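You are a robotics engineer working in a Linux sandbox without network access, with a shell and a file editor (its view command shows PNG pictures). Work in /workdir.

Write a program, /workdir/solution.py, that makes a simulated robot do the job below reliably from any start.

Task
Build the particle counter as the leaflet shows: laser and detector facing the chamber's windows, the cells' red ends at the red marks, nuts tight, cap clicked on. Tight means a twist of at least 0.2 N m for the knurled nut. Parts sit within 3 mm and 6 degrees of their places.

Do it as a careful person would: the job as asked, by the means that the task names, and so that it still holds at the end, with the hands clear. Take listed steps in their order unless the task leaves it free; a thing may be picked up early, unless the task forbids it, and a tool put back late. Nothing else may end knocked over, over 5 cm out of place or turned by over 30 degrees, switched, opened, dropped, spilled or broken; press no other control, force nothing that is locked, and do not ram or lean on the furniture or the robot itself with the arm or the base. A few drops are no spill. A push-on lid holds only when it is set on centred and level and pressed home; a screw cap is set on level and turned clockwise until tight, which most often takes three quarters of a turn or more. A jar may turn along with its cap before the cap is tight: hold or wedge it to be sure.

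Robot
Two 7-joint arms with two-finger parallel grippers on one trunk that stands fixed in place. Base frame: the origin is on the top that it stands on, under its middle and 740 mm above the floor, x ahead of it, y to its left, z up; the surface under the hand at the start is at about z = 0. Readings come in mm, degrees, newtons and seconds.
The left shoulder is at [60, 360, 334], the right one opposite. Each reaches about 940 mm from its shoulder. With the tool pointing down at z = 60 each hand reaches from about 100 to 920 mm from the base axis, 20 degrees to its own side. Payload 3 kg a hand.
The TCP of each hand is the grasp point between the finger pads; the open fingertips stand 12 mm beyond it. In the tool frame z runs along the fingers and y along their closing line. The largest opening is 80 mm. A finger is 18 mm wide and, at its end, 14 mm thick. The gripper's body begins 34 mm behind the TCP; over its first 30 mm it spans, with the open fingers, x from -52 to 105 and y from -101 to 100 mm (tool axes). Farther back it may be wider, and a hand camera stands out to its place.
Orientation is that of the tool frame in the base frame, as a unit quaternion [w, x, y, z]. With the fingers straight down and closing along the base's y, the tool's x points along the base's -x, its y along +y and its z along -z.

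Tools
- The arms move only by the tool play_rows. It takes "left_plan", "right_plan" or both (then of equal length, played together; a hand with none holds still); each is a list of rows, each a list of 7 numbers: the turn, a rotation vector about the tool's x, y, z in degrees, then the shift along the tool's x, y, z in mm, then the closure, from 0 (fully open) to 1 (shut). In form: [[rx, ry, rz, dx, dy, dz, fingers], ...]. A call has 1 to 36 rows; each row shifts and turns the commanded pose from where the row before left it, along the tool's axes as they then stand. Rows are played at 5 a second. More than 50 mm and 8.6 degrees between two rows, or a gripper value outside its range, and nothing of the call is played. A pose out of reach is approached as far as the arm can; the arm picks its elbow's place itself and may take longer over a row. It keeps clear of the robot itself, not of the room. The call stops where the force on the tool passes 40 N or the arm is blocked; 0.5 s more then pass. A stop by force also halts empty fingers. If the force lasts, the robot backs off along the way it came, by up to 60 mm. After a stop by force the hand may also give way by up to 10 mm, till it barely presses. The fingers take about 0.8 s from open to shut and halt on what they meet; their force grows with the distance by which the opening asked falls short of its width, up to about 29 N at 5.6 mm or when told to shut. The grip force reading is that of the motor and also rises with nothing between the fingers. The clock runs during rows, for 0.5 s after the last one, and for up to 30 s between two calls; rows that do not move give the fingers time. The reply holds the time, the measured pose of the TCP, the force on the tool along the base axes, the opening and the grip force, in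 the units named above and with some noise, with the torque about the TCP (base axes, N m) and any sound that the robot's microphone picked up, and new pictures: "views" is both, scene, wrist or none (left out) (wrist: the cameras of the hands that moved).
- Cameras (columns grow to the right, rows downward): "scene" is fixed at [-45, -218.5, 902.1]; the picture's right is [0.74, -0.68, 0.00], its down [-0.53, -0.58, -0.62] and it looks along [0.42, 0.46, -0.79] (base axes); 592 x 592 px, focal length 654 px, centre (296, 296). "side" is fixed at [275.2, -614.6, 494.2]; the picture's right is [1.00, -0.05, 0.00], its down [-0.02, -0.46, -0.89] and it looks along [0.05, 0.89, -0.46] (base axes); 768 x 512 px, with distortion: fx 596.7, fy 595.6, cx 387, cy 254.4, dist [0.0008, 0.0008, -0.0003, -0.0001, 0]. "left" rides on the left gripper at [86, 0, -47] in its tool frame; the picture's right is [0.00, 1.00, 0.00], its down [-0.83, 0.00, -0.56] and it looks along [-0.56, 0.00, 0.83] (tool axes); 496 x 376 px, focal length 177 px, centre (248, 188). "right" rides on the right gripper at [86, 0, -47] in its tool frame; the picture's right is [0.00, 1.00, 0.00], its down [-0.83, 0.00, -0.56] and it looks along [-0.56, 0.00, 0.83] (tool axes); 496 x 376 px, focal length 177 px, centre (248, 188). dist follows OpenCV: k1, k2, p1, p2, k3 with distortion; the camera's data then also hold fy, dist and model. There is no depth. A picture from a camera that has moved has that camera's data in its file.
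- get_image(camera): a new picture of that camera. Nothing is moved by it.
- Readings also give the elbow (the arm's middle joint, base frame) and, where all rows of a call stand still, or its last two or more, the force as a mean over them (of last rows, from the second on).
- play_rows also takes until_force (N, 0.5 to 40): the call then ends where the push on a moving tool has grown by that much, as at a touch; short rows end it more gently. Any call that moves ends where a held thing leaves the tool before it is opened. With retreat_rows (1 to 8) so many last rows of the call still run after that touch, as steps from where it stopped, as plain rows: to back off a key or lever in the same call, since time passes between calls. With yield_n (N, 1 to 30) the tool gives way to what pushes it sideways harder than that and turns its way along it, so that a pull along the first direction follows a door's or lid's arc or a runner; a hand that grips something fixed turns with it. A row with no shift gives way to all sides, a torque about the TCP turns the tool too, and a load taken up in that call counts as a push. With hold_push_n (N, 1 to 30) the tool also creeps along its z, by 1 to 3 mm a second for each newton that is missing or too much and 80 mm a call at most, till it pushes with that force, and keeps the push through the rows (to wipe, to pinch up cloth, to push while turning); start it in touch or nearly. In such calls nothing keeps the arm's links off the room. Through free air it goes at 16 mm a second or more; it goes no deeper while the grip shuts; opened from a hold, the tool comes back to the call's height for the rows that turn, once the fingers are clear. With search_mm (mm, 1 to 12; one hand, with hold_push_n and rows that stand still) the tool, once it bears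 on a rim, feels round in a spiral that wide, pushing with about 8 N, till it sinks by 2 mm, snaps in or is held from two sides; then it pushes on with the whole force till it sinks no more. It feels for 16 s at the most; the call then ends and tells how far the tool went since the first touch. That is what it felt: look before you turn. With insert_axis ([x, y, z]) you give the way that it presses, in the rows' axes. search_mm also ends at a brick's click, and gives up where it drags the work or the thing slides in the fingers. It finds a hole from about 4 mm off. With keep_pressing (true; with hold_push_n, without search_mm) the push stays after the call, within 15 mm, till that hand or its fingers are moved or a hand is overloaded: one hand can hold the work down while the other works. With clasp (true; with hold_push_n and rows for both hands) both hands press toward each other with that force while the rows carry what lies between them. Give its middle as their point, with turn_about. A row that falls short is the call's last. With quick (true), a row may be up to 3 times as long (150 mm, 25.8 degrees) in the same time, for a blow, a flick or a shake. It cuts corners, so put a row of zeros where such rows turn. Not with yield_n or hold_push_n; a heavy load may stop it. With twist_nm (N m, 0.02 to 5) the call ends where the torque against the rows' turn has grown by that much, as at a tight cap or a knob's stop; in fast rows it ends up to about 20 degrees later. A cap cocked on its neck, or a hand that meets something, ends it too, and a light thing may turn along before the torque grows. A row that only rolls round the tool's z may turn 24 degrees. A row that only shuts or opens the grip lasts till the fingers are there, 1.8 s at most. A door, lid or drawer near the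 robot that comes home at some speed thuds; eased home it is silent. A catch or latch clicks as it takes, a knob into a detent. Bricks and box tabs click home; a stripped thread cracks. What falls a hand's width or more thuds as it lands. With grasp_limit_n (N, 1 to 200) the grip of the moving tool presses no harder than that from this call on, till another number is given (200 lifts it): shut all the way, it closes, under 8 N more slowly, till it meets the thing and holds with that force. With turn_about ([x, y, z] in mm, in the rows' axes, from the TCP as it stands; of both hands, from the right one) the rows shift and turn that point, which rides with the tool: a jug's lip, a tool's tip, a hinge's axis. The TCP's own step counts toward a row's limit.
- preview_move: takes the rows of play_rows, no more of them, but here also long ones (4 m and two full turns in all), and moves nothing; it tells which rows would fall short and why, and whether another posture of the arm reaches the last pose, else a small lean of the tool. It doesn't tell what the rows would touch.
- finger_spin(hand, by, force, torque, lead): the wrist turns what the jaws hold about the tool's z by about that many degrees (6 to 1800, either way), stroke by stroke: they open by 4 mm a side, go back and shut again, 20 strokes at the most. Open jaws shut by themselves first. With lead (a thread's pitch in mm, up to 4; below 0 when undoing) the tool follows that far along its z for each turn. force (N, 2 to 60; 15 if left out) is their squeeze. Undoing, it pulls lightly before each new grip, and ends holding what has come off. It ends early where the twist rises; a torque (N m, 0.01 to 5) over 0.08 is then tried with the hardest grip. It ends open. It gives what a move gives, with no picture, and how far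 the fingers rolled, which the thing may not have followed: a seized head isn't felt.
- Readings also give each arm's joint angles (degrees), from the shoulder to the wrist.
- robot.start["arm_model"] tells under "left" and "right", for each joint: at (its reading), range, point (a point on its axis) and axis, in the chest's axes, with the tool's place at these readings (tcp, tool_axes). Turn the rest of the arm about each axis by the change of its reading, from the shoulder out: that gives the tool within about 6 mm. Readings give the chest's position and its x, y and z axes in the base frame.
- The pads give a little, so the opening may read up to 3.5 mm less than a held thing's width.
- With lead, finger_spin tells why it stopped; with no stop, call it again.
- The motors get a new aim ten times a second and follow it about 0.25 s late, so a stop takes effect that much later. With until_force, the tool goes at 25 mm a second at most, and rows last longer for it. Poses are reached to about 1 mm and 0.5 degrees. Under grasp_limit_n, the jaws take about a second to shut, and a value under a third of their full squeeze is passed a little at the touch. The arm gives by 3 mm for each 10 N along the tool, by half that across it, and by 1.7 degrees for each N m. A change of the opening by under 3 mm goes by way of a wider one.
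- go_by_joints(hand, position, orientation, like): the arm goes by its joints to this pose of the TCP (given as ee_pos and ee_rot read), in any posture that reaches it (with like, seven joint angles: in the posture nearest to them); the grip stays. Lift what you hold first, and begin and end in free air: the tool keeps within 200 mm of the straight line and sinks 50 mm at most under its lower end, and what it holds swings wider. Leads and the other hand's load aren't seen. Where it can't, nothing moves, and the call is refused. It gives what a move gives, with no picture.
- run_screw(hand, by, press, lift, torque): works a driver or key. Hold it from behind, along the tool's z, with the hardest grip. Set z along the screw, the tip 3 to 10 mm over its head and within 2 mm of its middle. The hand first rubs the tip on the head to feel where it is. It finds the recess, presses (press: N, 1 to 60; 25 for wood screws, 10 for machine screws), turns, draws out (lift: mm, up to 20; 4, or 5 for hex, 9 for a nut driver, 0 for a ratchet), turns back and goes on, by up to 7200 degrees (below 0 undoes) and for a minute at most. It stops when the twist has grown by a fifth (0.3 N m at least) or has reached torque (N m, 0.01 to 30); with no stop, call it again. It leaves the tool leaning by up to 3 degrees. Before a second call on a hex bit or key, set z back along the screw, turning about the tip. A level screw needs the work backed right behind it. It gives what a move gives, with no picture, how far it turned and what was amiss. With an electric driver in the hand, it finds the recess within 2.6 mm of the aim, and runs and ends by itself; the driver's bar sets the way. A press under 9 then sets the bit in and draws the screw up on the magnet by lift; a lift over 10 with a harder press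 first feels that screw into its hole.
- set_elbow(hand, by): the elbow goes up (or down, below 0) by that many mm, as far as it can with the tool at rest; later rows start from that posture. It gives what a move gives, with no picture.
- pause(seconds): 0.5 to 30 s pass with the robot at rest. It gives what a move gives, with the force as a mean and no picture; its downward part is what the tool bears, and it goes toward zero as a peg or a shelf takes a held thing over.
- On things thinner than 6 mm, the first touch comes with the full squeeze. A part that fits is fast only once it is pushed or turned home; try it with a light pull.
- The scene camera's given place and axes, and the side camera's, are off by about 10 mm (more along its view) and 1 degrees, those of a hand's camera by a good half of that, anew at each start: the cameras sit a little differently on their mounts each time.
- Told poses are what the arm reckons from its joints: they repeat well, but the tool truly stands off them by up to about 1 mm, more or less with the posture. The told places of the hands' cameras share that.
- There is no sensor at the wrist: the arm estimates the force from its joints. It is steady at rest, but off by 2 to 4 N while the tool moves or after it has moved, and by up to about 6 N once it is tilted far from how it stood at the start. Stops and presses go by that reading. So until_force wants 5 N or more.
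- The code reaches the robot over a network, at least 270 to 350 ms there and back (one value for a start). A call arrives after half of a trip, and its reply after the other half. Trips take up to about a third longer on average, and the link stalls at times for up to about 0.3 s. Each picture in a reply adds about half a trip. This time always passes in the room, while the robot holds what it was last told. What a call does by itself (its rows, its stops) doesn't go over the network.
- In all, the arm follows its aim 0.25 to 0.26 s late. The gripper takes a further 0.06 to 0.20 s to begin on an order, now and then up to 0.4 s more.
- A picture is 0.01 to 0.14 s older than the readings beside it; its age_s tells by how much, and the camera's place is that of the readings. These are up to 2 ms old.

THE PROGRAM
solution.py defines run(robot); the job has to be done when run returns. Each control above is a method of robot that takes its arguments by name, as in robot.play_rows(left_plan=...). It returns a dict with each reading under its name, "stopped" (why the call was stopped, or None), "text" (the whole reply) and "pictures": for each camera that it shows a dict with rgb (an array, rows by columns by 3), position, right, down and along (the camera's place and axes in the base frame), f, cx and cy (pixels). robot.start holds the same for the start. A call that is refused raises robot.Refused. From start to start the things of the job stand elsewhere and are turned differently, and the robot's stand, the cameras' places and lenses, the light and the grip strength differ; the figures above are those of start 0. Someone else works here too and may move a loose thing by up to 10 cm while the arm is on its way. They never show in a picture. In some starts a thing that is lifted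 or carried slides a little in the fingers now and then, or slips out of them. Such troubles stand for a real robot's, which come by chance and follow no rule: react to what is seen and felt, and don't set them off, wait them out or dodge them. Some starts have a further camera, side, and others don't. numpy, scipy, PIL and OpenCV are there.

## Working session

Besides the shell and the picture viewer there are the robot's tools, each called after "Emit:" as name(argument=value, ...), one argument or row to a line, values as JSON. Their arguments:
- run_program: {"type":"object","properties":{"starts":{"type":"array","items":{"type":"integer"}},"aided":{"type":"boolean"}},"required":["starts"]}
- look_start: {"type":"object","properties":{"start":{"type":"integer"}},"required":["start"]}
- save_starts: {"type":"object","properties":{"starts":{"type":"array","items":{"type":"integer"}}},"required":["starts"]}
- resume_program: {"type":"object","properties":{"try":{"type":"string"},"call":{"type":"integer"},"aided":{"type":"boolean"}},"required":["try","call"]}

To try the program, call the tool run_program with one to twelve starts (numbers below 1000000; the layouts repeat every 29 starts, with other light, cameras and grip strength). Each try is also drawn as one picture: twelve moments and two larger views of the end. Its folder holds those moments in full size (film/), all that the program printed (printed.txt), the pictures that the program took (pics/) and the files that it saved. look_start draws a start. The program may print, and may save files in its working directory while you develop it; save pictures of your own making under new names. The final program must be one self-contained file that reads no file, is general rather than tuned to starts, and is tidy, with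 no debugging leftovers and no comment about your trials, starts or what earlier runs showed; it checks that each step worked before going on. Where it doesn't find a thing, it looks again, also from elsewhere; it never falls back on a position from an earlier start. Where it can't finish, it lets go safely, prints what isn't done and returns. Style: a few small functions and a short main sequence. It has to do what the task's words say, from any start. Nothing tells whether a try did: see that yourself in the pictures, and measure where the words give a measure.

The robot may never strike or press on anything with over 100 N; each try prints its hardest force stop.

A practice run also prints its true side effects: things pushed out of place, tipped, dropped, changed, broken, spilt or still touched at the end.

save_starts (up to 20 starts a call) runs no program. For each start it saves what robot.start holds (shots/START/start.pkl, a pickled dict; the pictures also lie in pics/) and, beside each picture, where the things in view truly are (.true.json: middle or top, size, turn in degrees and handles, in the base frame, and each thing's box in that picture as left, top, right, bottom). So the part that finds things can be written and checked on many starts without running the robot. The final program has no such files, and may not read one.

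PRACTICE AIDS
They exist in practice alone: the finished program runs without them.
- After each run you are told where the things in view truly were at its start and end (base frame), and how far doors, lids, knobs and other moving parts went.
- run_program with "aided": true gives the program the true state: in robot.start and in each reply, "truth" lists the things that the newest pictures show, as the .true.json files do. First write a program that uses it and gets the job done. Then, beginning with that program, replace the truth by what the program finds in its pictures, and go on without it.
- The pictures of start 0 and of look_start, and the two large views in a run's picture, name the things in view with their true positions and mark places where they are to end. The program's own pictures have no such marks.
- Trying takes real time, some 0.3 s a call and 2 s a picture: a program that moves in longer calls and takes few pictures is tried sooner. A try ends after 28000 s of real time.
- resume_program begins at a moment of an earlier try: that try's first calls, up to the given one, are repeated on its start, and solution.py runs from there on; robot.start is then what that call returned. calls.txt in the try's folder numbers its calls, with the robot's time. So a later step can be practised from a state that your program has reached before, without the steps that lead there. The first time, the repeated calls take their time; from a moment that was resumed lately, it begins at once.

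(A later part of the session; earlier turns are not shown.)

```bash
cd /workdir; cat src/d_arm.py src/e_plan.py src/f0_grip.py
```

```text
# ---------------------------------------------------------------- arms

UPPER_ARM, FOREARM, WRIST = np.array([82.5, 0, 316]), np.array([-82.5, 0, 384]), np.array([-88.0, 0, 207])
PARKED = np.array([0, -30, 0, 90, 0, 120, 0.0])


def hand_boxes(opening, closing_to=80):
    """Boxes (low and high corner, tool frame) around the fingers on their way, the body and the camera."""
    inner, outer = min(opening, closing_to) / 2, opening / 2
    fingers = [[(-9, inner, -7), (9, outer + 14.5, 12)], [(-10, inner + 3, -20), (10, outer + 22, -5)],
               [(-11, inner + 8, -34), (11, outer + 27, -18)]]
    fingers += [[(a[0], -b[1], a[2]), (b[0], -a[1], b[2])] for a, b in fingers]
    body = [[(-21, -102, -60), (21, 102, -32)], [(-32, -102, -150), (32, 102, -60)], [(-53, -17, -92), (0, 17, -37)],
            [(68, -16, -84), (101, 16, -42)], [(101, -16, -84), (113, 16, -52)], [(0, -8, -100), (80, 8, -62)]]
    return np.array(fingers + body, float)


def box_distance(boxes, points):
    """Least distance of the points (in columns) from each box; below zero inside."""
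    low, high = np.float32(boxes).transpose(1, 2, 0)[..., None]
    return np.maximum(low - points[:, None], points[:, None] - high).max(0).min(1, initial=99)


def within(points, low, high):
    """Those of the points (in columns) that lie between two corners."""
    return points.compress(((points > np.float32(low)[:, None]) & (points < np.float32(high)[:, None])).all(0), 1)


def corners(boxes):
    return np.where(np.array(list(itertools.product((0, 1), repeat=3))), boxes[:, None, 0], boxes[:, None, 1]).reshape(-1, 3)


class Arm:
    """Kinematics, state and basic moves of one arm."""

    def __init__(self, robot, side):
        self.robot, self.side = robot, side
        model = robot.start["arm_model"][side]
        self.shoulder = np.add(robot.start["chest position"], model["point"][0])
        self.limits = np.array(model["range"], float)
        self.signs = np.where(np.arange(7) % 2, 1, np.sign(model["axis"][0][2]))
        self.closure, self.offset, self.barred = 0.0, np.zeros(3), []
        self.read(robot.start)
        self.aim = self.pose
        self.told_mount = inv(self.pose) @ camera_pose(robot.start["pictures"][side])
        self.correction, self.told_offset = np.eye(4), np.zeros(3)

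    @property
    def mount(self):
        return self.told_mount @ self.correction

    def read(self, reply):
        w, x, y, z = reply[self.side + "_ee_rot"]
        self.pose = shift(*self.offset + reply[self.side + "_ee_pos"])
        self.pose[:3, :3] = Rotation.from_quat([x, y, z, w]).as_matrix()
        self.joints = np.array(reply[self.side + "_joint angles"], float)
        self.opening = reply[self.side + "_grip_width"]
        self.force = np.array(reply[self.side + "_wrist_force"])
        self.reply = reply
        return reply

    def links(self, joints):
        """Tool poses, and spheres (x, y, z, radius) along the arm, for rows of joint angles."""
        q = np.atleast_2d(joints) * self.signs
        head = shift(*self.shoulder) @ turn(Z, q[:, 0])
        upper = head @ turn(Y, q[:, 1]) @ turn(Z, q[:, 2])
        fore = upper @ shift(*UPPER_ARM) @ turn(Y, q[:, 3]) @ shift(*FOREARM) @ turn(Z, q[:, 4])
        tool = fore @ turn(Y, q[:, 5]) @ shift(*WRIST) @ turn(Z, q[:, 6])
        chain = [(head, 0, 75, 0, 68), (head, 0, -75, 0, 68), (upper, 0, 0, 120, 75), (upper, 0, 0, 220, 72),
                 (upper, 82, 55, 316, 68), (upper, 82, -55, 316, 68), (fore, 0, 0, -300, 72), (fore, 0, 10, -220, 72),
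                 (fore, 0, 60, -150, 60), (fore, 0, 70, -75, 58), (fore, 0, 75, 0, 68), (fore, 0, 0, 0, 70),
                 (tool, 0, 0, -235, 66), (tool, 0, 0, -165, 62)]
        spheres = [np.c_[link[:, :3] @ (*point, 1), np.full(len(q), radius)] for link, *point, radius in chain]
        return tool, np.stack(spheres, 1)

    def postures(self, pose):
        """All joint angles that give the pose, in steps of the last joint."""
        q7 = np.arange(*np.sort(self.limits[6] * self.signs[6]), 2)
        hand = (pose @ turn(Z, -q7))[:, :3, :3]
        wrist = pose[:3, 3] - self.shoulder - hand @ WRIST
        seen = np.einsum("nji,nj->ni", hand, wrist)
        a, b = norm(UPPER_ARM), norm(FOREARM)
        found = []
        with np.errstate(invalid="ignore"):
            q4 = np.degrees(np.arccos((norm(wrist) ** 2 - a * a - b * b) / (2 * a * b))
                            + np.arccos(UPPER_ARM @ FOREARM / (a * b)))
            bent = turn(Y, -q4)[:, :3, :3] @ UPPER_ARM + FOREARM
            for way in (1, -1):
                q6 = np.degrees(way * np.arccos(bent[:, Z] / np.hypot(seen[:, X], seen[:, Z]))
                                - np.arctan2(seen[:, X], seen[:, Z]))
                across = np.einsum("nij,nj->ni", turn(Y, q6)[:, :3, :3], seen)
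                q5 = np.degrees(np.arctan2(0, bent[:, X]) - np.arctan2(across[:, Y], across[:, X]))
                upper = hand @ (turn(Y, -q6) @ turn(Z, -q5) @ turn(Y, -q4))[:, :3, :3]
                for lean in (1, -1):
                    q123 = np.degrees([np.arctan2(lean * upper[:, Y, Z], lean * upper[:, X, Z]),
                                       lean * np.arccos(upper[:, Z, Z]),
                                       np.arctan2(lean * upper[:, Z, Y], -lean * upper[:, Z, X])])
                    found.append(np.stack([*q123, q4, q5, q6, q7], 1))
        low, high = self.limits.T
        joints = (np.vstack(found) * self.signs - low) % 360 + low
        return joints[((joints > low + 2) & (joints < high - 2)).all(1)]

    def strain(self, joints):
        """How awkward postures are: twisted, near a joint's end or stretched."""
        room = np.minimum(joints - self.limits[:, 0], self.limits[:, 1] - joints)
        return ((joints[:, 2] / 70) ** 2 + (joints[:, 4] / 70) ** 2 + (joints[:, 0] / 130) ** 2
                + (np.maximum(1 - room / (20, 15, 20, 10, 20, 15, 30), 0) ** 2).sum(1) * 4
                + np.maximum(1 - (joints[:, 3] - 27) / 30, 0) ** 2 * 6
                + np.maximum(-joints[:, 1] / 20 - 2, 0) ** 2 + np.maximum(joints[:, 3] / 5 - 32, 0) ** 2)

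    def play(self, rows, **options):
        """Plays rows; the aim follows them unless the arm stopped or fell short."""
        plan = [[*map(float, step[3:]), *map(float, step[:3]), self.closure] for step in rows]
        reply = self.read(self.robot.play_rows(**{self.side + "_plan": plan}, **options))
        for step in rows:
            self.aim = self.aim @ motion(step)
        if reply["stopped"] or max(gap(self.aim, self.pose)) > 6:
            self.aim = self.pose
        return reply

    def slide(self, goal, speed=150, **options):
        """Moves the tool in a straight line; tells whether it got there."""
        way = step_of(inv(self.aim) @ goal)
        count = int(min(max(norm(way[:3]) * 5 / speed, norm(way[3:]) / 6) + 1, 36))
        stations = [self.aim @ motion(way * k / count) for k in range(count + 1)]
        reply = self.play([step_of(inv(a) @ b) for a, b in zip(stations, stations[1:])], **options)
        return not reply["stopped"] and max(gap(goal, self.pose)) < 3

    def swing(self, joints, pose):
        x, y, z, w = Rotation.from_matrix(pose[:3, :3]).as_quat().tolist()
        reply = self.read(self.robot.go_by_joints(hand=self.side, position=(pose[:3, 3] - self.offset).tolist(),
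                                                  orientation=[w, x, y, z], like=joints.tolist()))
        self.aim = pose if not reply["stopped"] and max(gap(pose, self.pose)) < 3 else self.pose
        if reply["stopped"]:
            raise Trouble("the %s arm was stopped on its way" % self.side)

    def open_to(self, opening):
        self.closure = float(np.clip(1 - opening / 80, 0, 1))
        return self.play([np.zeros(6)])

    def align(self, views):
        """Makes the told places of the camera agree with those of the tool."""
        matrix = np.vstack([np.c_[view.told[:3, :3], np.eye(3)] for view in views])
        apart = np.concatenate([(view.tool - view.told @ inv(self.told_mount))[:3, 3] for view in views])
        self.told_offset = np.linalg.lstsq(matrix, apart, rcond=0.02)[0][3:]
        self.told_mount = motion(np.mean([step_of(inv(view.tool) @ shift(*self.told_offset) @ view.told)
                                          for view in views], 0))

    def shift_frame(self, offset):
        """Lets this arm's positions agree with the common frame."""
        self.offset, self.told_offset = self.offset + offset, self.told_offset + offset
        self.pose, self.aim = shift(*offset) @ self.pose, shift(*offset) @ self.aim

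    def picture(self, opening=None):
        self.closure = self.closure if opening is None else float(1 - opening / 80)
        return View(self, self.play([np.zeros(6)], views="wrist")["pictures"][self.side])

    def corrected(self, goal):
        """The aim that brings the tool to the goal, if it misses as it does now."""
        return goal @ inv(self.pose) @ self.aim


def camera_pose(picture):
    pose = shift(*picture["position"])
    pose[:3, :3] = Rotation.from_matrix(np.transpose([picture[k] for k in ("right", "down", "along")])).as_matrix()
    return pose
# ---------------------------------------------------------------- room to move

LIFT = 55


def rough(pose):
    return tuple((pose[:3] * (10, 10, 10, 0.06)).round().flat)


class Room:
    """The free room of one arm among the things, the walls and the other arm."""

    def __init__(self, arm, other, things, plate):
        self.arm, self.other = arm, other
        self.known = {rough(pose): (np.inf, None) for pose in arm.barred}
        points = np.vstack([apply(thing.pose, thing.shape.points) for thing in things])
        self.points, self.tree = np.array(points.T, np.float32, order="C"), cKDTree(points[points[:, Z] > 20])
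        self.walls = plate.pose[:2, 3] + (BENCH_BACK, BENCH_END)
        self.slabs = [thing.shape.planes[0] @ inv(thing.pose) for thing in things if thing.shape in (PLATE, LEAFLET)]

    def around(self, pose):
        """The same room, for a hand that stays near that place."""
        room = copy.copy(self)
        room.points = within(self.points, pose[:3, 3] - (220, 220, pose[Z, 3] - 0.5), pose[:3, 3] + 220)
        return room

    def hand_gap(self, pose, boxes, below=0.0):
        return self.hand_gaps(pose, boxes, below).min()

    def hand_gaps(self, pose, boxes, below=0.0):
        """Room round each box of the hand; what lies lower than its lowest point by more than below doesn't count."""
        reach = apply(pose, corners(boxes))
        near = within(self.points, reach.min(0) - (20, 20, below), reach.max(0) + 20)
        near = np.float32(pose[:3, :3].T) @ (near - np.float32(pose[:3, 3:]))
        near = within(near, boxes[:, 0].min(0) - 20, boxes[:, 1].max(0) + 20)
        gaps = np.minimum(box_distance(boxes, near), 20) - 2 * (boxes[:, 1, Z] < -25)
        sunk = reach[:, Z].min() < 0 or any((slab[:, :3] @ reach.T + slab[:, 3:]).max(0).min() < 0 for slab in self.slabs)
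        return np.minimum(gaps, -1 if sunk else (self.walls - reach[:, :2]).min() - 3)

    def arm_gaps(self, joints):
        """Least room round the arm's links, for rows of joint angles."""
        spheres = self.arm.links(joints)[1][:, 4:]
        centres, radii = spheres[..., :3], spheres[..., 3]
        gaps = np.minimum(self.tree.query(centres, distance_upper_bound=110)[0] - radii, 50).min(1)
        others = norm(centres[:, :, None] - self.other[:, :3]) - self.other[:, 3]
        for room in (others.min(-1), (self.walls - centres[..., :2]).min(-1), centres[..., Z] - 30):
            gaps = np.minimum(gaps, (room - radii).min(1))
        return gaps

    def posture(self, pose, near=None, pull=200):
        """The cost and joint angles of the best clear posture for the pose."""
        joints = self.arm.postures(pose)
        if not len(joints):
            return np.inf, None
        cost = self.arm.strain(joints) + (0 if near is None else (np.abs(joints - near).max(1) / pull) ** 2)
        joints, cost = joints[np.argsort(cost)[:80]], np.sort(cost)[:80]
        gaps = self.arm_gaps(joints)
        cost = np.where(gaps > 0, cost + (np.minimum(gaps - 25, 0) / 15) ** 2, np.inf)
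        return cost.min(), joints[cost.argmin()] if np.isfinite(cost.min()) else None

    def working_posture(self, pose):
        """The cost and joint angles of a posture over the pose, from which the tool can go straight down to it."""
        key = rough(pose)
            strain, joints = self.posture(shift(z=LIFT) @ pose, self.arm.joints)
            if strain < 30:
                strain = max(strain, self.posture(pose, joints, 15)[0] - 0.5)
            if strain < 30 and self.hand_gap(shift(z=LIFT) @ pose, hand_boxes(40)) < 1:
                strain = np.inf
            self.known[key] = strain, joints

    def is_clear(self, start, goal, boxes):
        """Whether the arm can go straight from one posture to the other."""
        line = np.linspace(start, goal, int(np.abs(goal - start).max() / 4) + 4)
        arm, poses = self.arm_gaps(line), self.arm.links(line)[0]
        if arm.min() < min(arm[0] - 3, arm[-1] - 3, 15):
            return False
        ends = np.minimum([self.hand_gap(pose, boxes, 20) for pose in poses[[0, -1]]], 12) - 1.5
        away = [norm(poses[:, :3, 3] - pose[:3, 3]) / 10 + end for pose, end in zip(poses[[0, -1]], ends)]
        wanted = np.minimum(np.min(away, 0), 10.5)
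        return all(self.hand_gap(pose, boxes, 20) > gap_ for pose, gap_ in zip(poses[1:-1], wanted[1:-1]))

    def exits(self, joints, boxes):
        """The posture, and those above and in front of it that can be reached straight from it."""
        pose, inward = self.arm.links(joints)[0][0], np.sign(self.arm.shoulder[Y])
        steps = [(0, 0, 50), (0, 0, 120), (0, 0, 220), (-80, 0, 120), (90, 0, 30), (150, 0, 130), (120, 120 * inward, 90)]
        moved = [self.posture(shift(*step) @ pose, joints, 25)[1] for step in steps]
        return [[]] + [[via] for via in moved if via is not None and self.is_clear(joints, via, boxes)]

    def routes(self, start, goal, boxes):
        """Clear lists of postures from the start to the goal, the shortest first."""
        if self.is_clear(start, goal, boxes):
            yield [goal]
        high = [np.r_[joints[0], PARKED[1:6], joints[6]] for joints in (start, goal)]
        ends = list(itertools.product(self.exits(start, boxes), self.exits(goal, boxes)))
        for middle in [], [(high[0] + high[1]) / 2], high, [PARKED]:
            ways = [([start, *a][-1:] + middle + [*b, goal][:1], a + middle + b + [goal]) for a, b in ends]
            ways.sort(key=lambda way: np.sum(np.abs(np.diff([start, *way[1]], axis=0))[:, :6].max(1) + 10))
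            clear = (way for across, way in ways
                     if len(way) > 1 and all(self.is_clear(*leg, boxes) for leg in zip(across, across[1:])))
            yield from itertools.islice(clear, 2)

    def travel(self, joints, pose, boxes):
        """Brings the arm into the posture, which gives the pose, by a clear way."""
        for _ in range(2):
            start = self.arm.joints
            for way in self.routes(start, joints, boxes):
                if all(self.leg(via, pose if via is joints else None) for via in way):
                    return
                if start is not self.arm.joints:
                    break
        raise NoWay("the %s arm finds no way" % self.arm.side)

    def leg(self, joints, pose=None, splits=2):
        """One straight way of the joints; the robot takes a wide curve only in pieces."""
        try:
            self.arm.swing(joints, self.arm.links(joints)[0][0] if pose is None else pose)
            return True
        except self.arm.robot.Refused:
            if not splits or np.abs(joints - self.arm.joints).max() < 20:
                return False
            return self.leg((self.arm.joints + joints) / 2, None, splits - 1) and self.leg(joints, pose, splits - 1)

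    def reach(self, options, boxes):
        """Goes to the best of several (cost, pose) that it can reach; tells whether it did."""
        ranked = []
        for cost, pose in sorted(options, key=lambda option: option[0]):
            if len(ranked) > 2 and cost > sorted(entry[0] for entry in ranked)[2]:
                break
            strain, joints = self.posture(pose, self.arm.joints)
            if strain < 12 and self.hand_gap(pose, boxes, 20) > 10:
                ranked.append((cost + strain, joints, pose))
        for _, joints, pose in sorted(ranked, key=lambda entry: entry[0])[:3]:
            with contextlib.suppress(NoWay):
                self.travel(joints, pose, boxes)
                return True
        return False


def viewpoints(arm, point, distance, azimuth, dip):
    """(cost, tool pose) for looking at the point, about from that direction."""
    return [((swing / 30) ** 2 + (tilt / 12) ** 2 + (farther / 50) ** 2,
             shift(*point) @ turn(Z, azimuth + swing) @ turn(Y, dip + tilt) @ shift(-distance - farther)
             @ turn(Y, 90) @ turn(Z, 90) @ inv(arm.mount))
            for swing in range(-75, 76, 15) for tilt in (-24, -12, 0, 12) for farther in (0, 50, 100)]


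# ---------------------------------------------------------------- grips
# Pairs of faces that the pads can hold: their middle, the part's axis that runs from one to the other,
# their distance, and their half extents across that axis.

FACES = {
    "chamber": [((0, 0, 23), axis, 44 + 2 * (axis == Z), 21, 21) for axis in (X, Y, Z)],
    "laser": [((0, 0, 18), X, 25.6, 17, 17), ((0, -4.1, 24), Y, 43.8, 5, 5), ((0, 0, 18), Z, 36, 12, 17)],
    **{name: [((0, 0, 32), X, 34, 4, 10), ((0, 0, 21), Z, 42, 17, 4)] for name in RACK_PLACES},
    "sleeve": [((0, 0, 17.1), Y, 26, 0, 5.6), ((0, 0, 11.4), Z, 22.8, 6, 6)],
    "jet": [((0, 0, 19.4), Y, 15.6, 0, 5.9), ((0, 0, 20), Z, 40, 2, 2)],
    "cap": [((0, 0, 7), Y, 13.8, 0, 7)],
    "cell": [((0, 0, 9), X, 17.8, 12, 0), ((0, 0, 9), Y, 64, 5, 5)],
    "spacer": [((0, 0, 7), Y, 14.8, 0, 7)],
    "capsule": [((0, 0, 30), Y, 24.3, 0, 13), ((0, 0, 27.5), Z, 55, 2, 2)],
    "pump": [((0, 0, 13), X, 43.7, 11, 13), ((0, 0, 13), Y, 23.7, 16, 13), ((9.2, 0, 22), Z, 43.8, 8, 8)],
    "board": [((9, 0, 6.6), Y, 33.8, 10.7, 5.1)],
    "nut": [((0, 0, 10), Y, 26.7, 0, 4), ((0, 0, 7), Z, 14.1, 6, 6)],
}

Grip = collections.namedtuple("Grip", "cost pose width")
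Stop = collections.namedtuple("Stop", "cost pose opening joints")
Plan = collections.namedtuple("Plan", "cost arm grip start end")


def grips_on(middle, axis, width, *extents):
    """Grips on a pair of faces from all round: the best for each depth, as far as the pads still hold."""
    frame = shift(*middle) @ (turn(Z, 90), np.eye(4), turn(X, 90))[axis]
    points = np.array([(u, 0, z) for u, z in itertools.product(*(np.linspace(-e, e, 11) for e in extents))])
    offsets = np.array([[shift(aside, 0, -back) for aside in (0, -3, 3, -6, 6)] for back in np.arange(0, 33, 1.5)])
    poses = (turn(Y, np.add.outer([0, 90, 180, 270], [0, 15, 25, 35, 45, 55, 65, 75]).ravel()) @ DOWN)[:, None, None] @ offsets
    u, _, z = np.moveaxis((points - poses[..., None, :3, 3]) @ poses[..., :3, :3], -1, 0)
    held = (ndtr(8.5 - np.abs(u)) * ndtr(9 - np.abs(z - 2.5))).mean(-1)
    costs = 6 * (1 - held / held.max()) ** 2 + 0.05 * np.arange(5) + 0.002 * np.abs(offsets[..., Z, 3] + 12)
    useful = (held > 0.2 * held.max()) & (costs <= costs.min(-1, keepdims=True) + np.ptp(extents) * 0.1 * (np.arange(5) > 2))
    return [Grip(cost, frame @ pose, width) for cost, pose in zip(costs[useful], poses[useful])]


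@functools.lru_cache(None)
def grips(kind):
    """The ways to hold a part, as tool poses in its frame."""
    shape, found = SHAPES[kind], []
    for face in FACES[kind]:
        turned = inv(shift(*face[0])) @ shape.symmetries @ shift(*face[0])
        flips = HALF[:1 if (turned[:, face[1], face[1]] < -0.99).any() else 2]
        found += [grip._replace(pose=grip.pose @ flip) for grip in grips_on(*face) for flip in flips]
    return [grip for grip in found
            if box_distance(hand_boxes(grip.width + 3), apply(inv(grip.pose), shape.edge_points).T).min() > 0.8]


def variants(shape, pose):
    """The poses that look like this one; a round part is first rolled about its axis till its x is level."""
    if len(shape.symmetries) <= 2:
        return pose @ shape.symmetries
    rolled = pose @ shape.symmetries[:360]
    return rolled[np.argmin(np.abs(rolled[:, Z, X]) - 0.02 * rolled[:, X, X])] @ shape.symmetries[::15]


def slant(poses):
    """How awkwardly tool poses lean."""
    usable = (poses[..., Z, Z] < -0.36) & (np.abs(poses[..., Z, Y]) < 0.3)
    return np.where(usable, (1 + poses[..., Z, Z]) * 9 + 12 * poses[..., Z, Y] ** 2, np.inf)


def stops(room, poses, width, most, limit):
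    """The tool poses at which the hand has room to come down and work its fingers, the cheapest first."""
    found, boxes = [], hand_boxes(width + 5, width)
    for cost, pose in zip(slant(poses), poses):
        if cost < limit:
            gaps = room.hand_gaps(shift(z=-1.2) @ pose, boxes)
            if gaps.min() > 0.3:
                cost += max(1 - gaps.min() / 7, 0) ** 2 * 3
                found.append(Stop(cost, pose, width + np.clip(2.5 + gaps[:6].min(), 5, most), None))
    return sorted(found, key=lambda stop: stop.cost)


def best_stop(room, options, limit):
    """The cheapest stop, counting the arm's posture over it and at it."""
    best = Stop(limit, None, None, None)
    for stop in options:
        if stop.cost < best.cost:
            strain, joints = room.working_posture(stop.pose)
            if stop.cost + strain < best.cost:
                best = stop._replace(cost=stop.cost + strain, joints=joints)
    return best


def all_variants(kind, poses):
    return np.vstack([variants(SHAPES[kind], pose) for pose in poses])


def best_plan(rooms, kind, start, goals, limit=25):
    """The arm, the grip and the tool poses that bring a part from its start to one of the goals."""
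    starts, ends = all_variants(kind, [start]), all_variants(kind, goals)
    here, there = rooms[0].around(start), rooms[0].around(goals[0])
    ranked = [(grip.cost + slant(starts @ grip.pose).min() + slant(ends @ grip.pose).min(), grip) for grip in grips(kind)]
    best, enough = Plan(limit, None, None, None, None), limit
    for least, grip in sorted(ranked, key=lambda entry: entry[0]):
        if least > enough:
            break
        last = stops(there, ends @ grip.pose, grip.width, 12, best.cost - grip.cost)
        first = last and stops(here, starts @ grip.pose, grip.width, 20, best.cost - grip.cost - last[0].cost)
        for room in rooms if first else []:
            begin = best_stop(room, first, best.cost - grip.cost - last[0].cost)
            if begin.joints is not None:
                end = best_stop(room, last, best.cost - grip.cost - begin.cost)
                if end.joints is not None:
                    best = Plan(grip.cost + begin.cost + end.cost, room.arm, grip, begin, end)
                    enough = min(enough, (least + best.cost - 0.5) / 2)
    return best if best.arm else None
```

```bash
cd /workdir; cat src/g0_survey.py src/h_do.py
```

```text
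# ---------------------------------------------------------------- the bench

SEARCH_ORDER = ["board", "chamber", "pump", "nut 1", "nut 2", "rack", "laser", "sleeve", "stand", "tray", "cell 1", "cell 2",
                "capsule", "spacer 1", "spacer 2", "cap", "jet"]


def kind_of(name):
    return name.rstrip(" 12")


def shape_of(name):
    return {"rack": FULL_RACK, "stand": STAND, "tray": TRAY, **SHAPES}[kind_of(name)]


def square(point, reach):
    return [(value - reach, value + reach) for value in point[:2]]


class Bench:
    """The two arms, and where everything stands."""

    def __init__(self, robot):
        self.arms = [Arm(robot, side) for side in ("left", "right")]
        self.plate = Thing(PLATE, shift(370, 2000))
        self.things = {"post": Thing(POST, np.eye(4)),
                       **{arm.side: Thing(ARM_FOOT, shift(*arm.shoulder[:2])) for arm in self.arms}}

    def others(self, *names):
        return [thing for name, thing in self.things.items() if name not in names]

    def room(self, arm, *without):
        """The arm's room while the other one is parked."""
        return Room(arm, self.arms[arm is self.arms[0]].links(PARKED)[1][0], self.others(*without), self.plate)

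    def park(self, arm):
        if np.abs(arm.joints - PARKED).max() > 10:
            self.room(arm).travel(PARKED, arm.links(PARKED)[0][0], hand_boxes(arm.opening))

    def look(self, arm, options):
        """A list with the picture from the best of the (cost, pose) options; empty if none can be reached."""
        self.park(self.arms[arm is self.arms[0]])
        return [arm.picture()] if self.room(arm).reach(options, hand_boxes(arm.opening)) else []

    def area(self):
        return (20, 640), (self.plate.pose[Y, 3] - 525, self.plate.pose[Y, 3] + 540)

    def overview(self):
        """Finds the base plate and the leaflet from high up."""
        views = []
        for arm, y in zip(self.arms, (200, -200)):
            views += self.look(arm, [(0, shift(400, y, 330) @ turn(Y, 15) @ DOWN)])
        self.plate.pose, score = find_plate(views)
        if score < 0.5:
            raise Trouble("the base plate was not found")
        self.things.update(plate=self.plate, neighbour=Thing(NEXT_KIT, self.plate.pose))
        self.things["leaflet"] = find_leaflet(views, self.plate, self.others())
        return views

    def calibrate(self, arm):
        """Looks at the base plate from all round, to learn the camera's mount and the arm's offset."""
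        views, side = [], np.sign(arm.shoulder[Y])
        for y, z, yaw, lean in [(100, 170, 0, 0), (-100, 170, 0, 0), (0, 95, -80, 0), (0, 95, 0, 0), (0, 95, 80, 0),
                                (100, 130, -90, 40), (0, 95, -165, 0)]:
            views += self.look(arm, [((swing / 20) ** 2 + (nearer / 25) ** 2, self.plate.pose @ shift(-20, side * (y + nearer), z)
                                      @ turn(Z, side * yaw + swing) @ turn(Y, lean) @ DOWN)
                                     for swing in range(-40, 41, 20) for nearer in range(0, 200, 25)])
        arm.align(views)
        pose = calibrate(arm, views, self.plate.pose)
        if not any(other.offset.any() for other in self.arms):
            self.plate.pose = shift(*pose[:2, 3]) @ turn(Z, step_of(pose)[5])
        arm.shift_frame(self.plate.pose[:3, 3] - pose[:3, 3])
        return views

    def sweep(self, arm):
        """Pictures of the arm's half of the bench."""
        views, side = [], np.sign(arm.shoulder[Y])
        for x, y, azimuth in [(470, 330, 0), (330, 400, -70), (170, 340, -150), (170, 110, -150), (170, 200, -70)]:
            point = (x, self.plate.pose[Y, 3] + side * y, 0)
            views += self.look(arm, viewpoints(arm, point, 270, side * azimuth, 75))
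        return views

    def survey(self):
        views = self.overview()
        for arm in self.arms[::-1]:
            views += self.calibrate(arm) + self.sweep(arm)
        self.find_all(views)
        for name in SEARCH_ORDER:
            thing = self.things[name]
            log(name, "surveyed", thing.score, thing.middle, thing.pose[Z, Z])
            if name in SEATS and (thing.score < 0.4 or thing.pose[Z, Z] < 0.99):
                self.locate(name)

    def find_all(self, views):
        self.things["leaflet"] = find_leaflet(views[:2], self.plate, self.others("leaflet"))
        self.things["neighbour"].pose = self.plate.pose
        for name in SEARCH_ORDER:
            shape = shape_of(name)
            for view in views:
                view.expect(self.others())
            thing = search(views, shape, self.others(), self.area(), name in ("jet", "capsule"))[0]
            self.things[name] = thing
            if name == "rack":
                thing.shape = RACK
                self.things.update({lens: Thing(SHAPES[lens], thing.pose @ place) for lens, place in RACK_PLACES.items()})

    def views_of(self, point, distance):
        """Pictures of a place from three sides."""
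        views = []
        for arm in sorted(self.arms, key=lambda arm: norm(arm.shoulder - point) - 150 * (np.abs(arm.joints - PARKED).max() > 10)):
            for azimuth in (0, 100, -100) if len(views) < 2 else ():
                views += self.look(arm, viewpoints(arm, point, distance, azimuth, 56))
        return views

    def search(self, name, views, area):
        for view in views:
            view.expect(self.others(name))
        return search(views, self.things[name].shape, self.others(name), area) if views else []

    def leads(self, name):
        """Where a part may be: at its last place, near that, or anywhere."""
        point = self.things[name].middle
        yield point
        yield from [thing.middle for thing in self.search(name, self.views_of(point, 280), square(point, 160))[:2]]
        views = self.views_of(self.plate.middle, 250) + self.sweep(self.arms[0]) + self.sweep(self.arms[1])
        yield from [thing.middle for thing in self.search(name, views, self.area())[:4]]

    def locate(self, name):
        """Finds a part anew, however it lies, and measures it from close by."""
        thing, found = self.things[name], []
        for point in self.leads(name):
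            views = self.views_of(point, 170)
            tries = self.search(name, views, square(point, 45))[:1]
            if views and not found:
                tries.append(polish(views, thing, self.others(name)))
            found += tries
            for view in views: log(name, "located", [100 * t.score for t in tries], best_of(tries).middle, best_of(tries).pose[Z, :3], view=view, thing=best_of(tries))
            if found and best_of(found).score > 0.28:
                break
        if not found or best_of(found).score < 0.15:
            raise Trouble("the %s was not found" % name)
        self.things[name] = best_of(found)

    def seat(self, name):
        return self.plate.pose @ shift(*SEATS[name])

    def free_spots(self, name):
        """Places on the table with room all round, the handiest first."""
        x, y = np.meshgrid(np.arange(230, 560, 20), np.arange(*self.area()[1], 20))
        places = np.c_[x.ravel(), y.ravel()]
        taken = np.vstack([apply(thing.pose, thing.shape.points) for thing in self.others(name)])
        room = cKDTree(taken[taken[:, Z] < 150, :2]).query(places)[0] - self.things[name].shape.radius
        cost = (norm(places - self.things[name].middle[:2]) + norm(places - self.plate.middle[:2])) / 8 - np.minimum(room, 70)
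        found = []
        for place in places[room > 25][np.argsort(cost[room > 25])]:
            if len(found) < 4 and all(norm(place - other) > 100 for other in found):
                found.append(place)
        return [shift(*place) for place in found]


# ---------------------------------------------------------------- handling

STILL = np.zeros(6)


def confirm(bench, name, view):
    """Measures a part anew where it is thought to be."""
    thing, others = bench.things[name], bench.others(name)
    view.expect(others)
    found = polish([view], thing, others)
    log(name, "seen", found.score, step_of(inv(thing.pose) @ thing.shape.nearest(found.pose, thing.pose)), view=view, thing=found)
    if found.score < min(0.25, 0.5 * thing.score):
        raise Lost(name)
    thing.pose = thing.shape.nearest(found.pose, thing.pose)


class Hold:
    """A part in a hand."""

    def __init__(self, bench, name, plan):
        self.bench, self.name, self.thing = bench, name, bench.things[name]
        self.arm, self.width, self.pose = plan.arm, plan.grip.width, inv(plan.grip.pose)

    def hover(self, stop, boxes, *without):
        """Brings the tool over the stop."""
        arm, pose = self.arm, shift(z=LIFT) @ stop.pose
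        try:
            self.bench.park(self.bench.arms[arm is self.bench.arms[0]])
            if max(gap(arm.pose, pose)) > 12 or not arm.slide(pose):
                self.bench.room(arm, *without).travel(stop.joints, pose, boxes)
        except NoWay:
            arm.barred.append(stop.pose)
            raise

    def check(self):
        """Follows the part while the fingers show that it is between them."""
        self.thing.pose = self.arm.pose @ self.pose
        if not -4 < self.arm.opening - self.width < 2.5:
            log(self.name, "not in the hand", self.arm.opening - self.width)
            raise Lost(self.name)

    def take(self, stop):
        """Grips the part and lifts it; tells whether it lay close enough to where the grip was planned for."""
        arm, before = self.arm, self.thing.pose
        self.hover(stop, hand_boxes(arm.opening))
        confirm(self.bench, self.name, arm.picture(stop.opening))
        grasp = self.thing.pose @ inv(before) @ stop.pose
        if max(np.divide(gap(grasp, stop.pose), (3, 5))) > 1:
            return False
        arrived = arm.slide(grasp, 25, until_force=10)
        log(self.name, arm.side, "down", arm.reply["stopped"], step_of(inv(grasp) @ arm.pose), "slant", grasp[Z, Z])
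        if not arrived:
            arm.barred.append(stop.pose)
            raise Lost(self.name)
        arm.open_to(0)
        self.pose = motion(step_of(inv(arm.pose) @ grasp) * (1, 0, 1, 0, 1, 0)) @ self.pose
        log(self.name, "shut", arm.opening - self.width, step_of(inv(grasp) @ arm.pose), arm.force)
        self.check()
        arm.slide(shift(z=LIFT) @ grasp, 60)
        log(self.name, "lifted", arm.reply["stopped"], arm.opening - self.width)
        self.check()
        return True

    def look(self):
        """Sees whether the part has slid in the fingers; gives the picture."""
        view, others = self.arm.picture(), self.bench.others(self.name)
        view.expect(others)
        tool = view.pose @ inv(self.arm.mount)
        tries = [Thing(self.thing.shape, tool @ shift(*down * -tool[Z, :3]) @ turn(Y, tilt) @ self.pose)
                 for down, tilt in itertools.product((0, 4, 8), (0, -10, 10))]
        for thing in tries:
            fit([view], thing, others, (3, 0.2, 3, 0.2, 8, 0.2), (4, 2.5, 1.5), tool)
            thing.score = support([view], thing, others)
        found = max(tries, key=lambda thing: thing.score + 0.05 * (thing is tries[0]))
        middle = shift(*apply(self.pose, self.thing.shape.middle))
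        slid = step_of(inv(middle) @ inv(tool) @ found.pose @ inv(self.pose) @ middle)
        still = support([view], Thing(self.thing.shape, tool @ self.pose), others)
        log(self.name, "in hand", still, tries[0].score, found.score, slid, view=view, thing=found)
        if found.score > still + 0.1 and (norm(slid[:3]) > 2.5 or norm(slid[3:]) > 5):
            self.pose = inv(tool) @ found.pose
            log(self.name, "SLID")
        return view

    def bring(self, goals):
        """Carries the part over the best of the goals; gives the stop and the goal."""
        room = self.bench.room(self.arm, self.name)
        poses = all_variants(kind_of(self.name), goals) @ inv(self.pose)
        stop = best_stop(room, stops(room.around(goals[0]), poses, self.width, 12, 25), 25)
        if stop.joints is None:
            raise NoWay("the %s cannot be set down as it is held" % self.name)
        body = apply(self.pose, self.thing.shape.corners)
        try:
            self.hover(stop, np.vstack([hand_boxes(self.width), [[body.min(0), body.max(0)]]]), self.name)
        finally:
            self.check()
        return stop, stop.pose @ self.pose

    def lower(self, goal):
        """Lowers the part till it bears on something; gives how far it is then above the goal."""
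        self.arm.slide(shift(z=32) @ goal @ inv(self.pose), 60)
        self.arm.slide(shift(z=-5) @ goal @ inv(self.pose), 15, until_force=8)
        self.check()
        log(self.name, "lowered", self.arm.reply["stopped"], (self.thing.pose - goal)[:3, 3], self.arm.force, heard(self.arm))
        return self.thing.pose[Z, 3] - goal[Z, 3]

    def press(self, goal, force, **options):
        """Pushes the part down; gives how far it is then above the goal."""
        self.arm.play([STILL] * 10, hold_push_n=force, insert_axis=(-self.arm.pose[Z, :3]).tolist(), **options)
        self.arm.aim = self.arm.pose
        self.check()
        log(self.name, "pressed", self.arm.reply["stopped"], (self.thing.pose - goal)[:3, 3], self.arm.force, heard(self.arm))
        return self.thing.pose[Z, 3] - goal[Z, 3]

    def release(self, stop, goal):
        self.arm.open_to(stop.opening)
        self.arm.slide(shift(z=LIFT) @ self.arm.pose, 80)
        self.thing.pose = goal
        confirm(self.bench, self.name, self.arm.picture())

    def set_down(self, goals):
        """Puts the part on the table."""
        stop, goal = self.bring(goals)
        self.look()
        self.lower(goal)
        self.release(stop, goal)

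    def insert(self):
        """Puts the part into its seat."""
        for _ in range(3):
            stop, goal = self.bring([self.bench.seat(self.name)])
            view, plate = self.look(), Thing(PLATE, self.bench.plate.pose)
            self.check()
            fit([view], plate, self.bench.others("plate"), (1, 1, 1, 0.1, 0.1, 0.2), (2.5, 1.5))
            seen = plate.pose @ inv(self.bench.plate.pose) @ goal
            log(self.name, "seat", (seen - goal)[:3, 3], "slant", stop.pose[Z, Z])
            aim = shift(*(seen - goal)[:2, 3]) @ goal
            if self.lower(aim) < 2 or self.press(aim, 12, search_mm=5) < 6:
                if self.name == "cap":
                    self.press(aim, 25)
                return self.release(stop, goal)
            self.arm.slide(shift(z=LIFT) @ stop.pose, 40)
        raise NoWay("the %s does not go into its seat" % self.name)


def take(bench, name, goals):
    """Picks the part with a grip that suits one of the goals; None if there is no such grip."""
    for _ in range(6):
        plan = best_plan([bench.room(arm, name) for arm in bench.arms], kind_of(name), bench.things[name].pose, goals)
        if plan is None:
            log(name, "no plan")
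            return None
        log(name, "plan", plan.arm.side, plan.grip.cost, plan.start.cost, plan.end.cost)
        hold = Hold(bench, name, plan)
        with contextlib.suppress(NoWay):
            if hold.take(plan.start):
                return hold
    raise Trouble("the %s cannot be gripped" % name)


def parking(bench, name):
    """Lists of poses on free spots of the table, the upright ones first."""
    ways = rests(bench.things[name].shape, True)
    return [spot @ ways[ways[:, Z, Z].round() == upright] for upright in (1, 0, -1) for spot in bench.free_spots(name)
            if (ways[:, Z, Z].round() == upright).any()]


def move_aside(bench, name):
    """Sets a part on a free spot, upright if possible; tells whether it could be gripped for that."""
    for goals in parking(bench, name):
        hold = take(bench, name, goals)
        if hold:
            hold.set_down(goals)
            return True
    return False


def let_go(bench):
    """Sets down whatever a hand holds, and takes the hands out of the low room."""
    for arm in bench.arms:
        if arm.closure == 1 and arm.opening > 5:
            arm.slide(shift(z=15 - arm.pose[Z, 3]) @ arm.pose, 25, until_force=8)
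        if arm.closure == 1:
            arm.open_to(arm.opening + 6)
        if arm.pose[Z, 3] < 90:
            arm.slide(shift(z=90 - arm.pose[Z, 3]) @ arm.pose, 60)


def persist(bench, step, name):
    """Repeats a step till it tells that it is done, and finds the parts that get lost on the way."""
    for _ in range(8):
        try:
            if step(bench, name):
                return
        except Lost as lost:
            log(name, "LOST", lost)
            let_go(bench)
            bench.locate(*lost.args)
    raise Trouble("the %s does not get to its place" % name)


def clear_away(bench, name):
    """Takes a part off the base plate, if it stands there."""
    return level_at([bench.plate], *bench.things[name].middle[:2]) == 0 or not move_aside(bench, name)


def is_seated(bench, name):
    thing, seat = bench.things[name], bench.seat(name)
    return norm(thing.middle - apply(seat, thing.shape.middle)) < 2.5 and thing.shape.angle_between(thing.pose, seat) < 5


def install(bench, name):
    """Brings a part to its seat, by way of a free spot if need be; tells whether it is seen there."""
    if is_seated(bench, name):
        return True
    hold = take(bench, name, [bench.seat(name)])
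    if hold:
        hold.insert()
        if not is_seated(bench, name):
            raise Lost(name)
        return True
    loose = sorted(list(SEATS)[list(SEATS).index(name):], key=lambda other: norm(bench.things[other].middle - bench.things[name].middle))
    if not any(move_aside(bench, other) for other in loose[:3]):
        raise Trouble("the %s cannot be gripped" % name)
    return False
```

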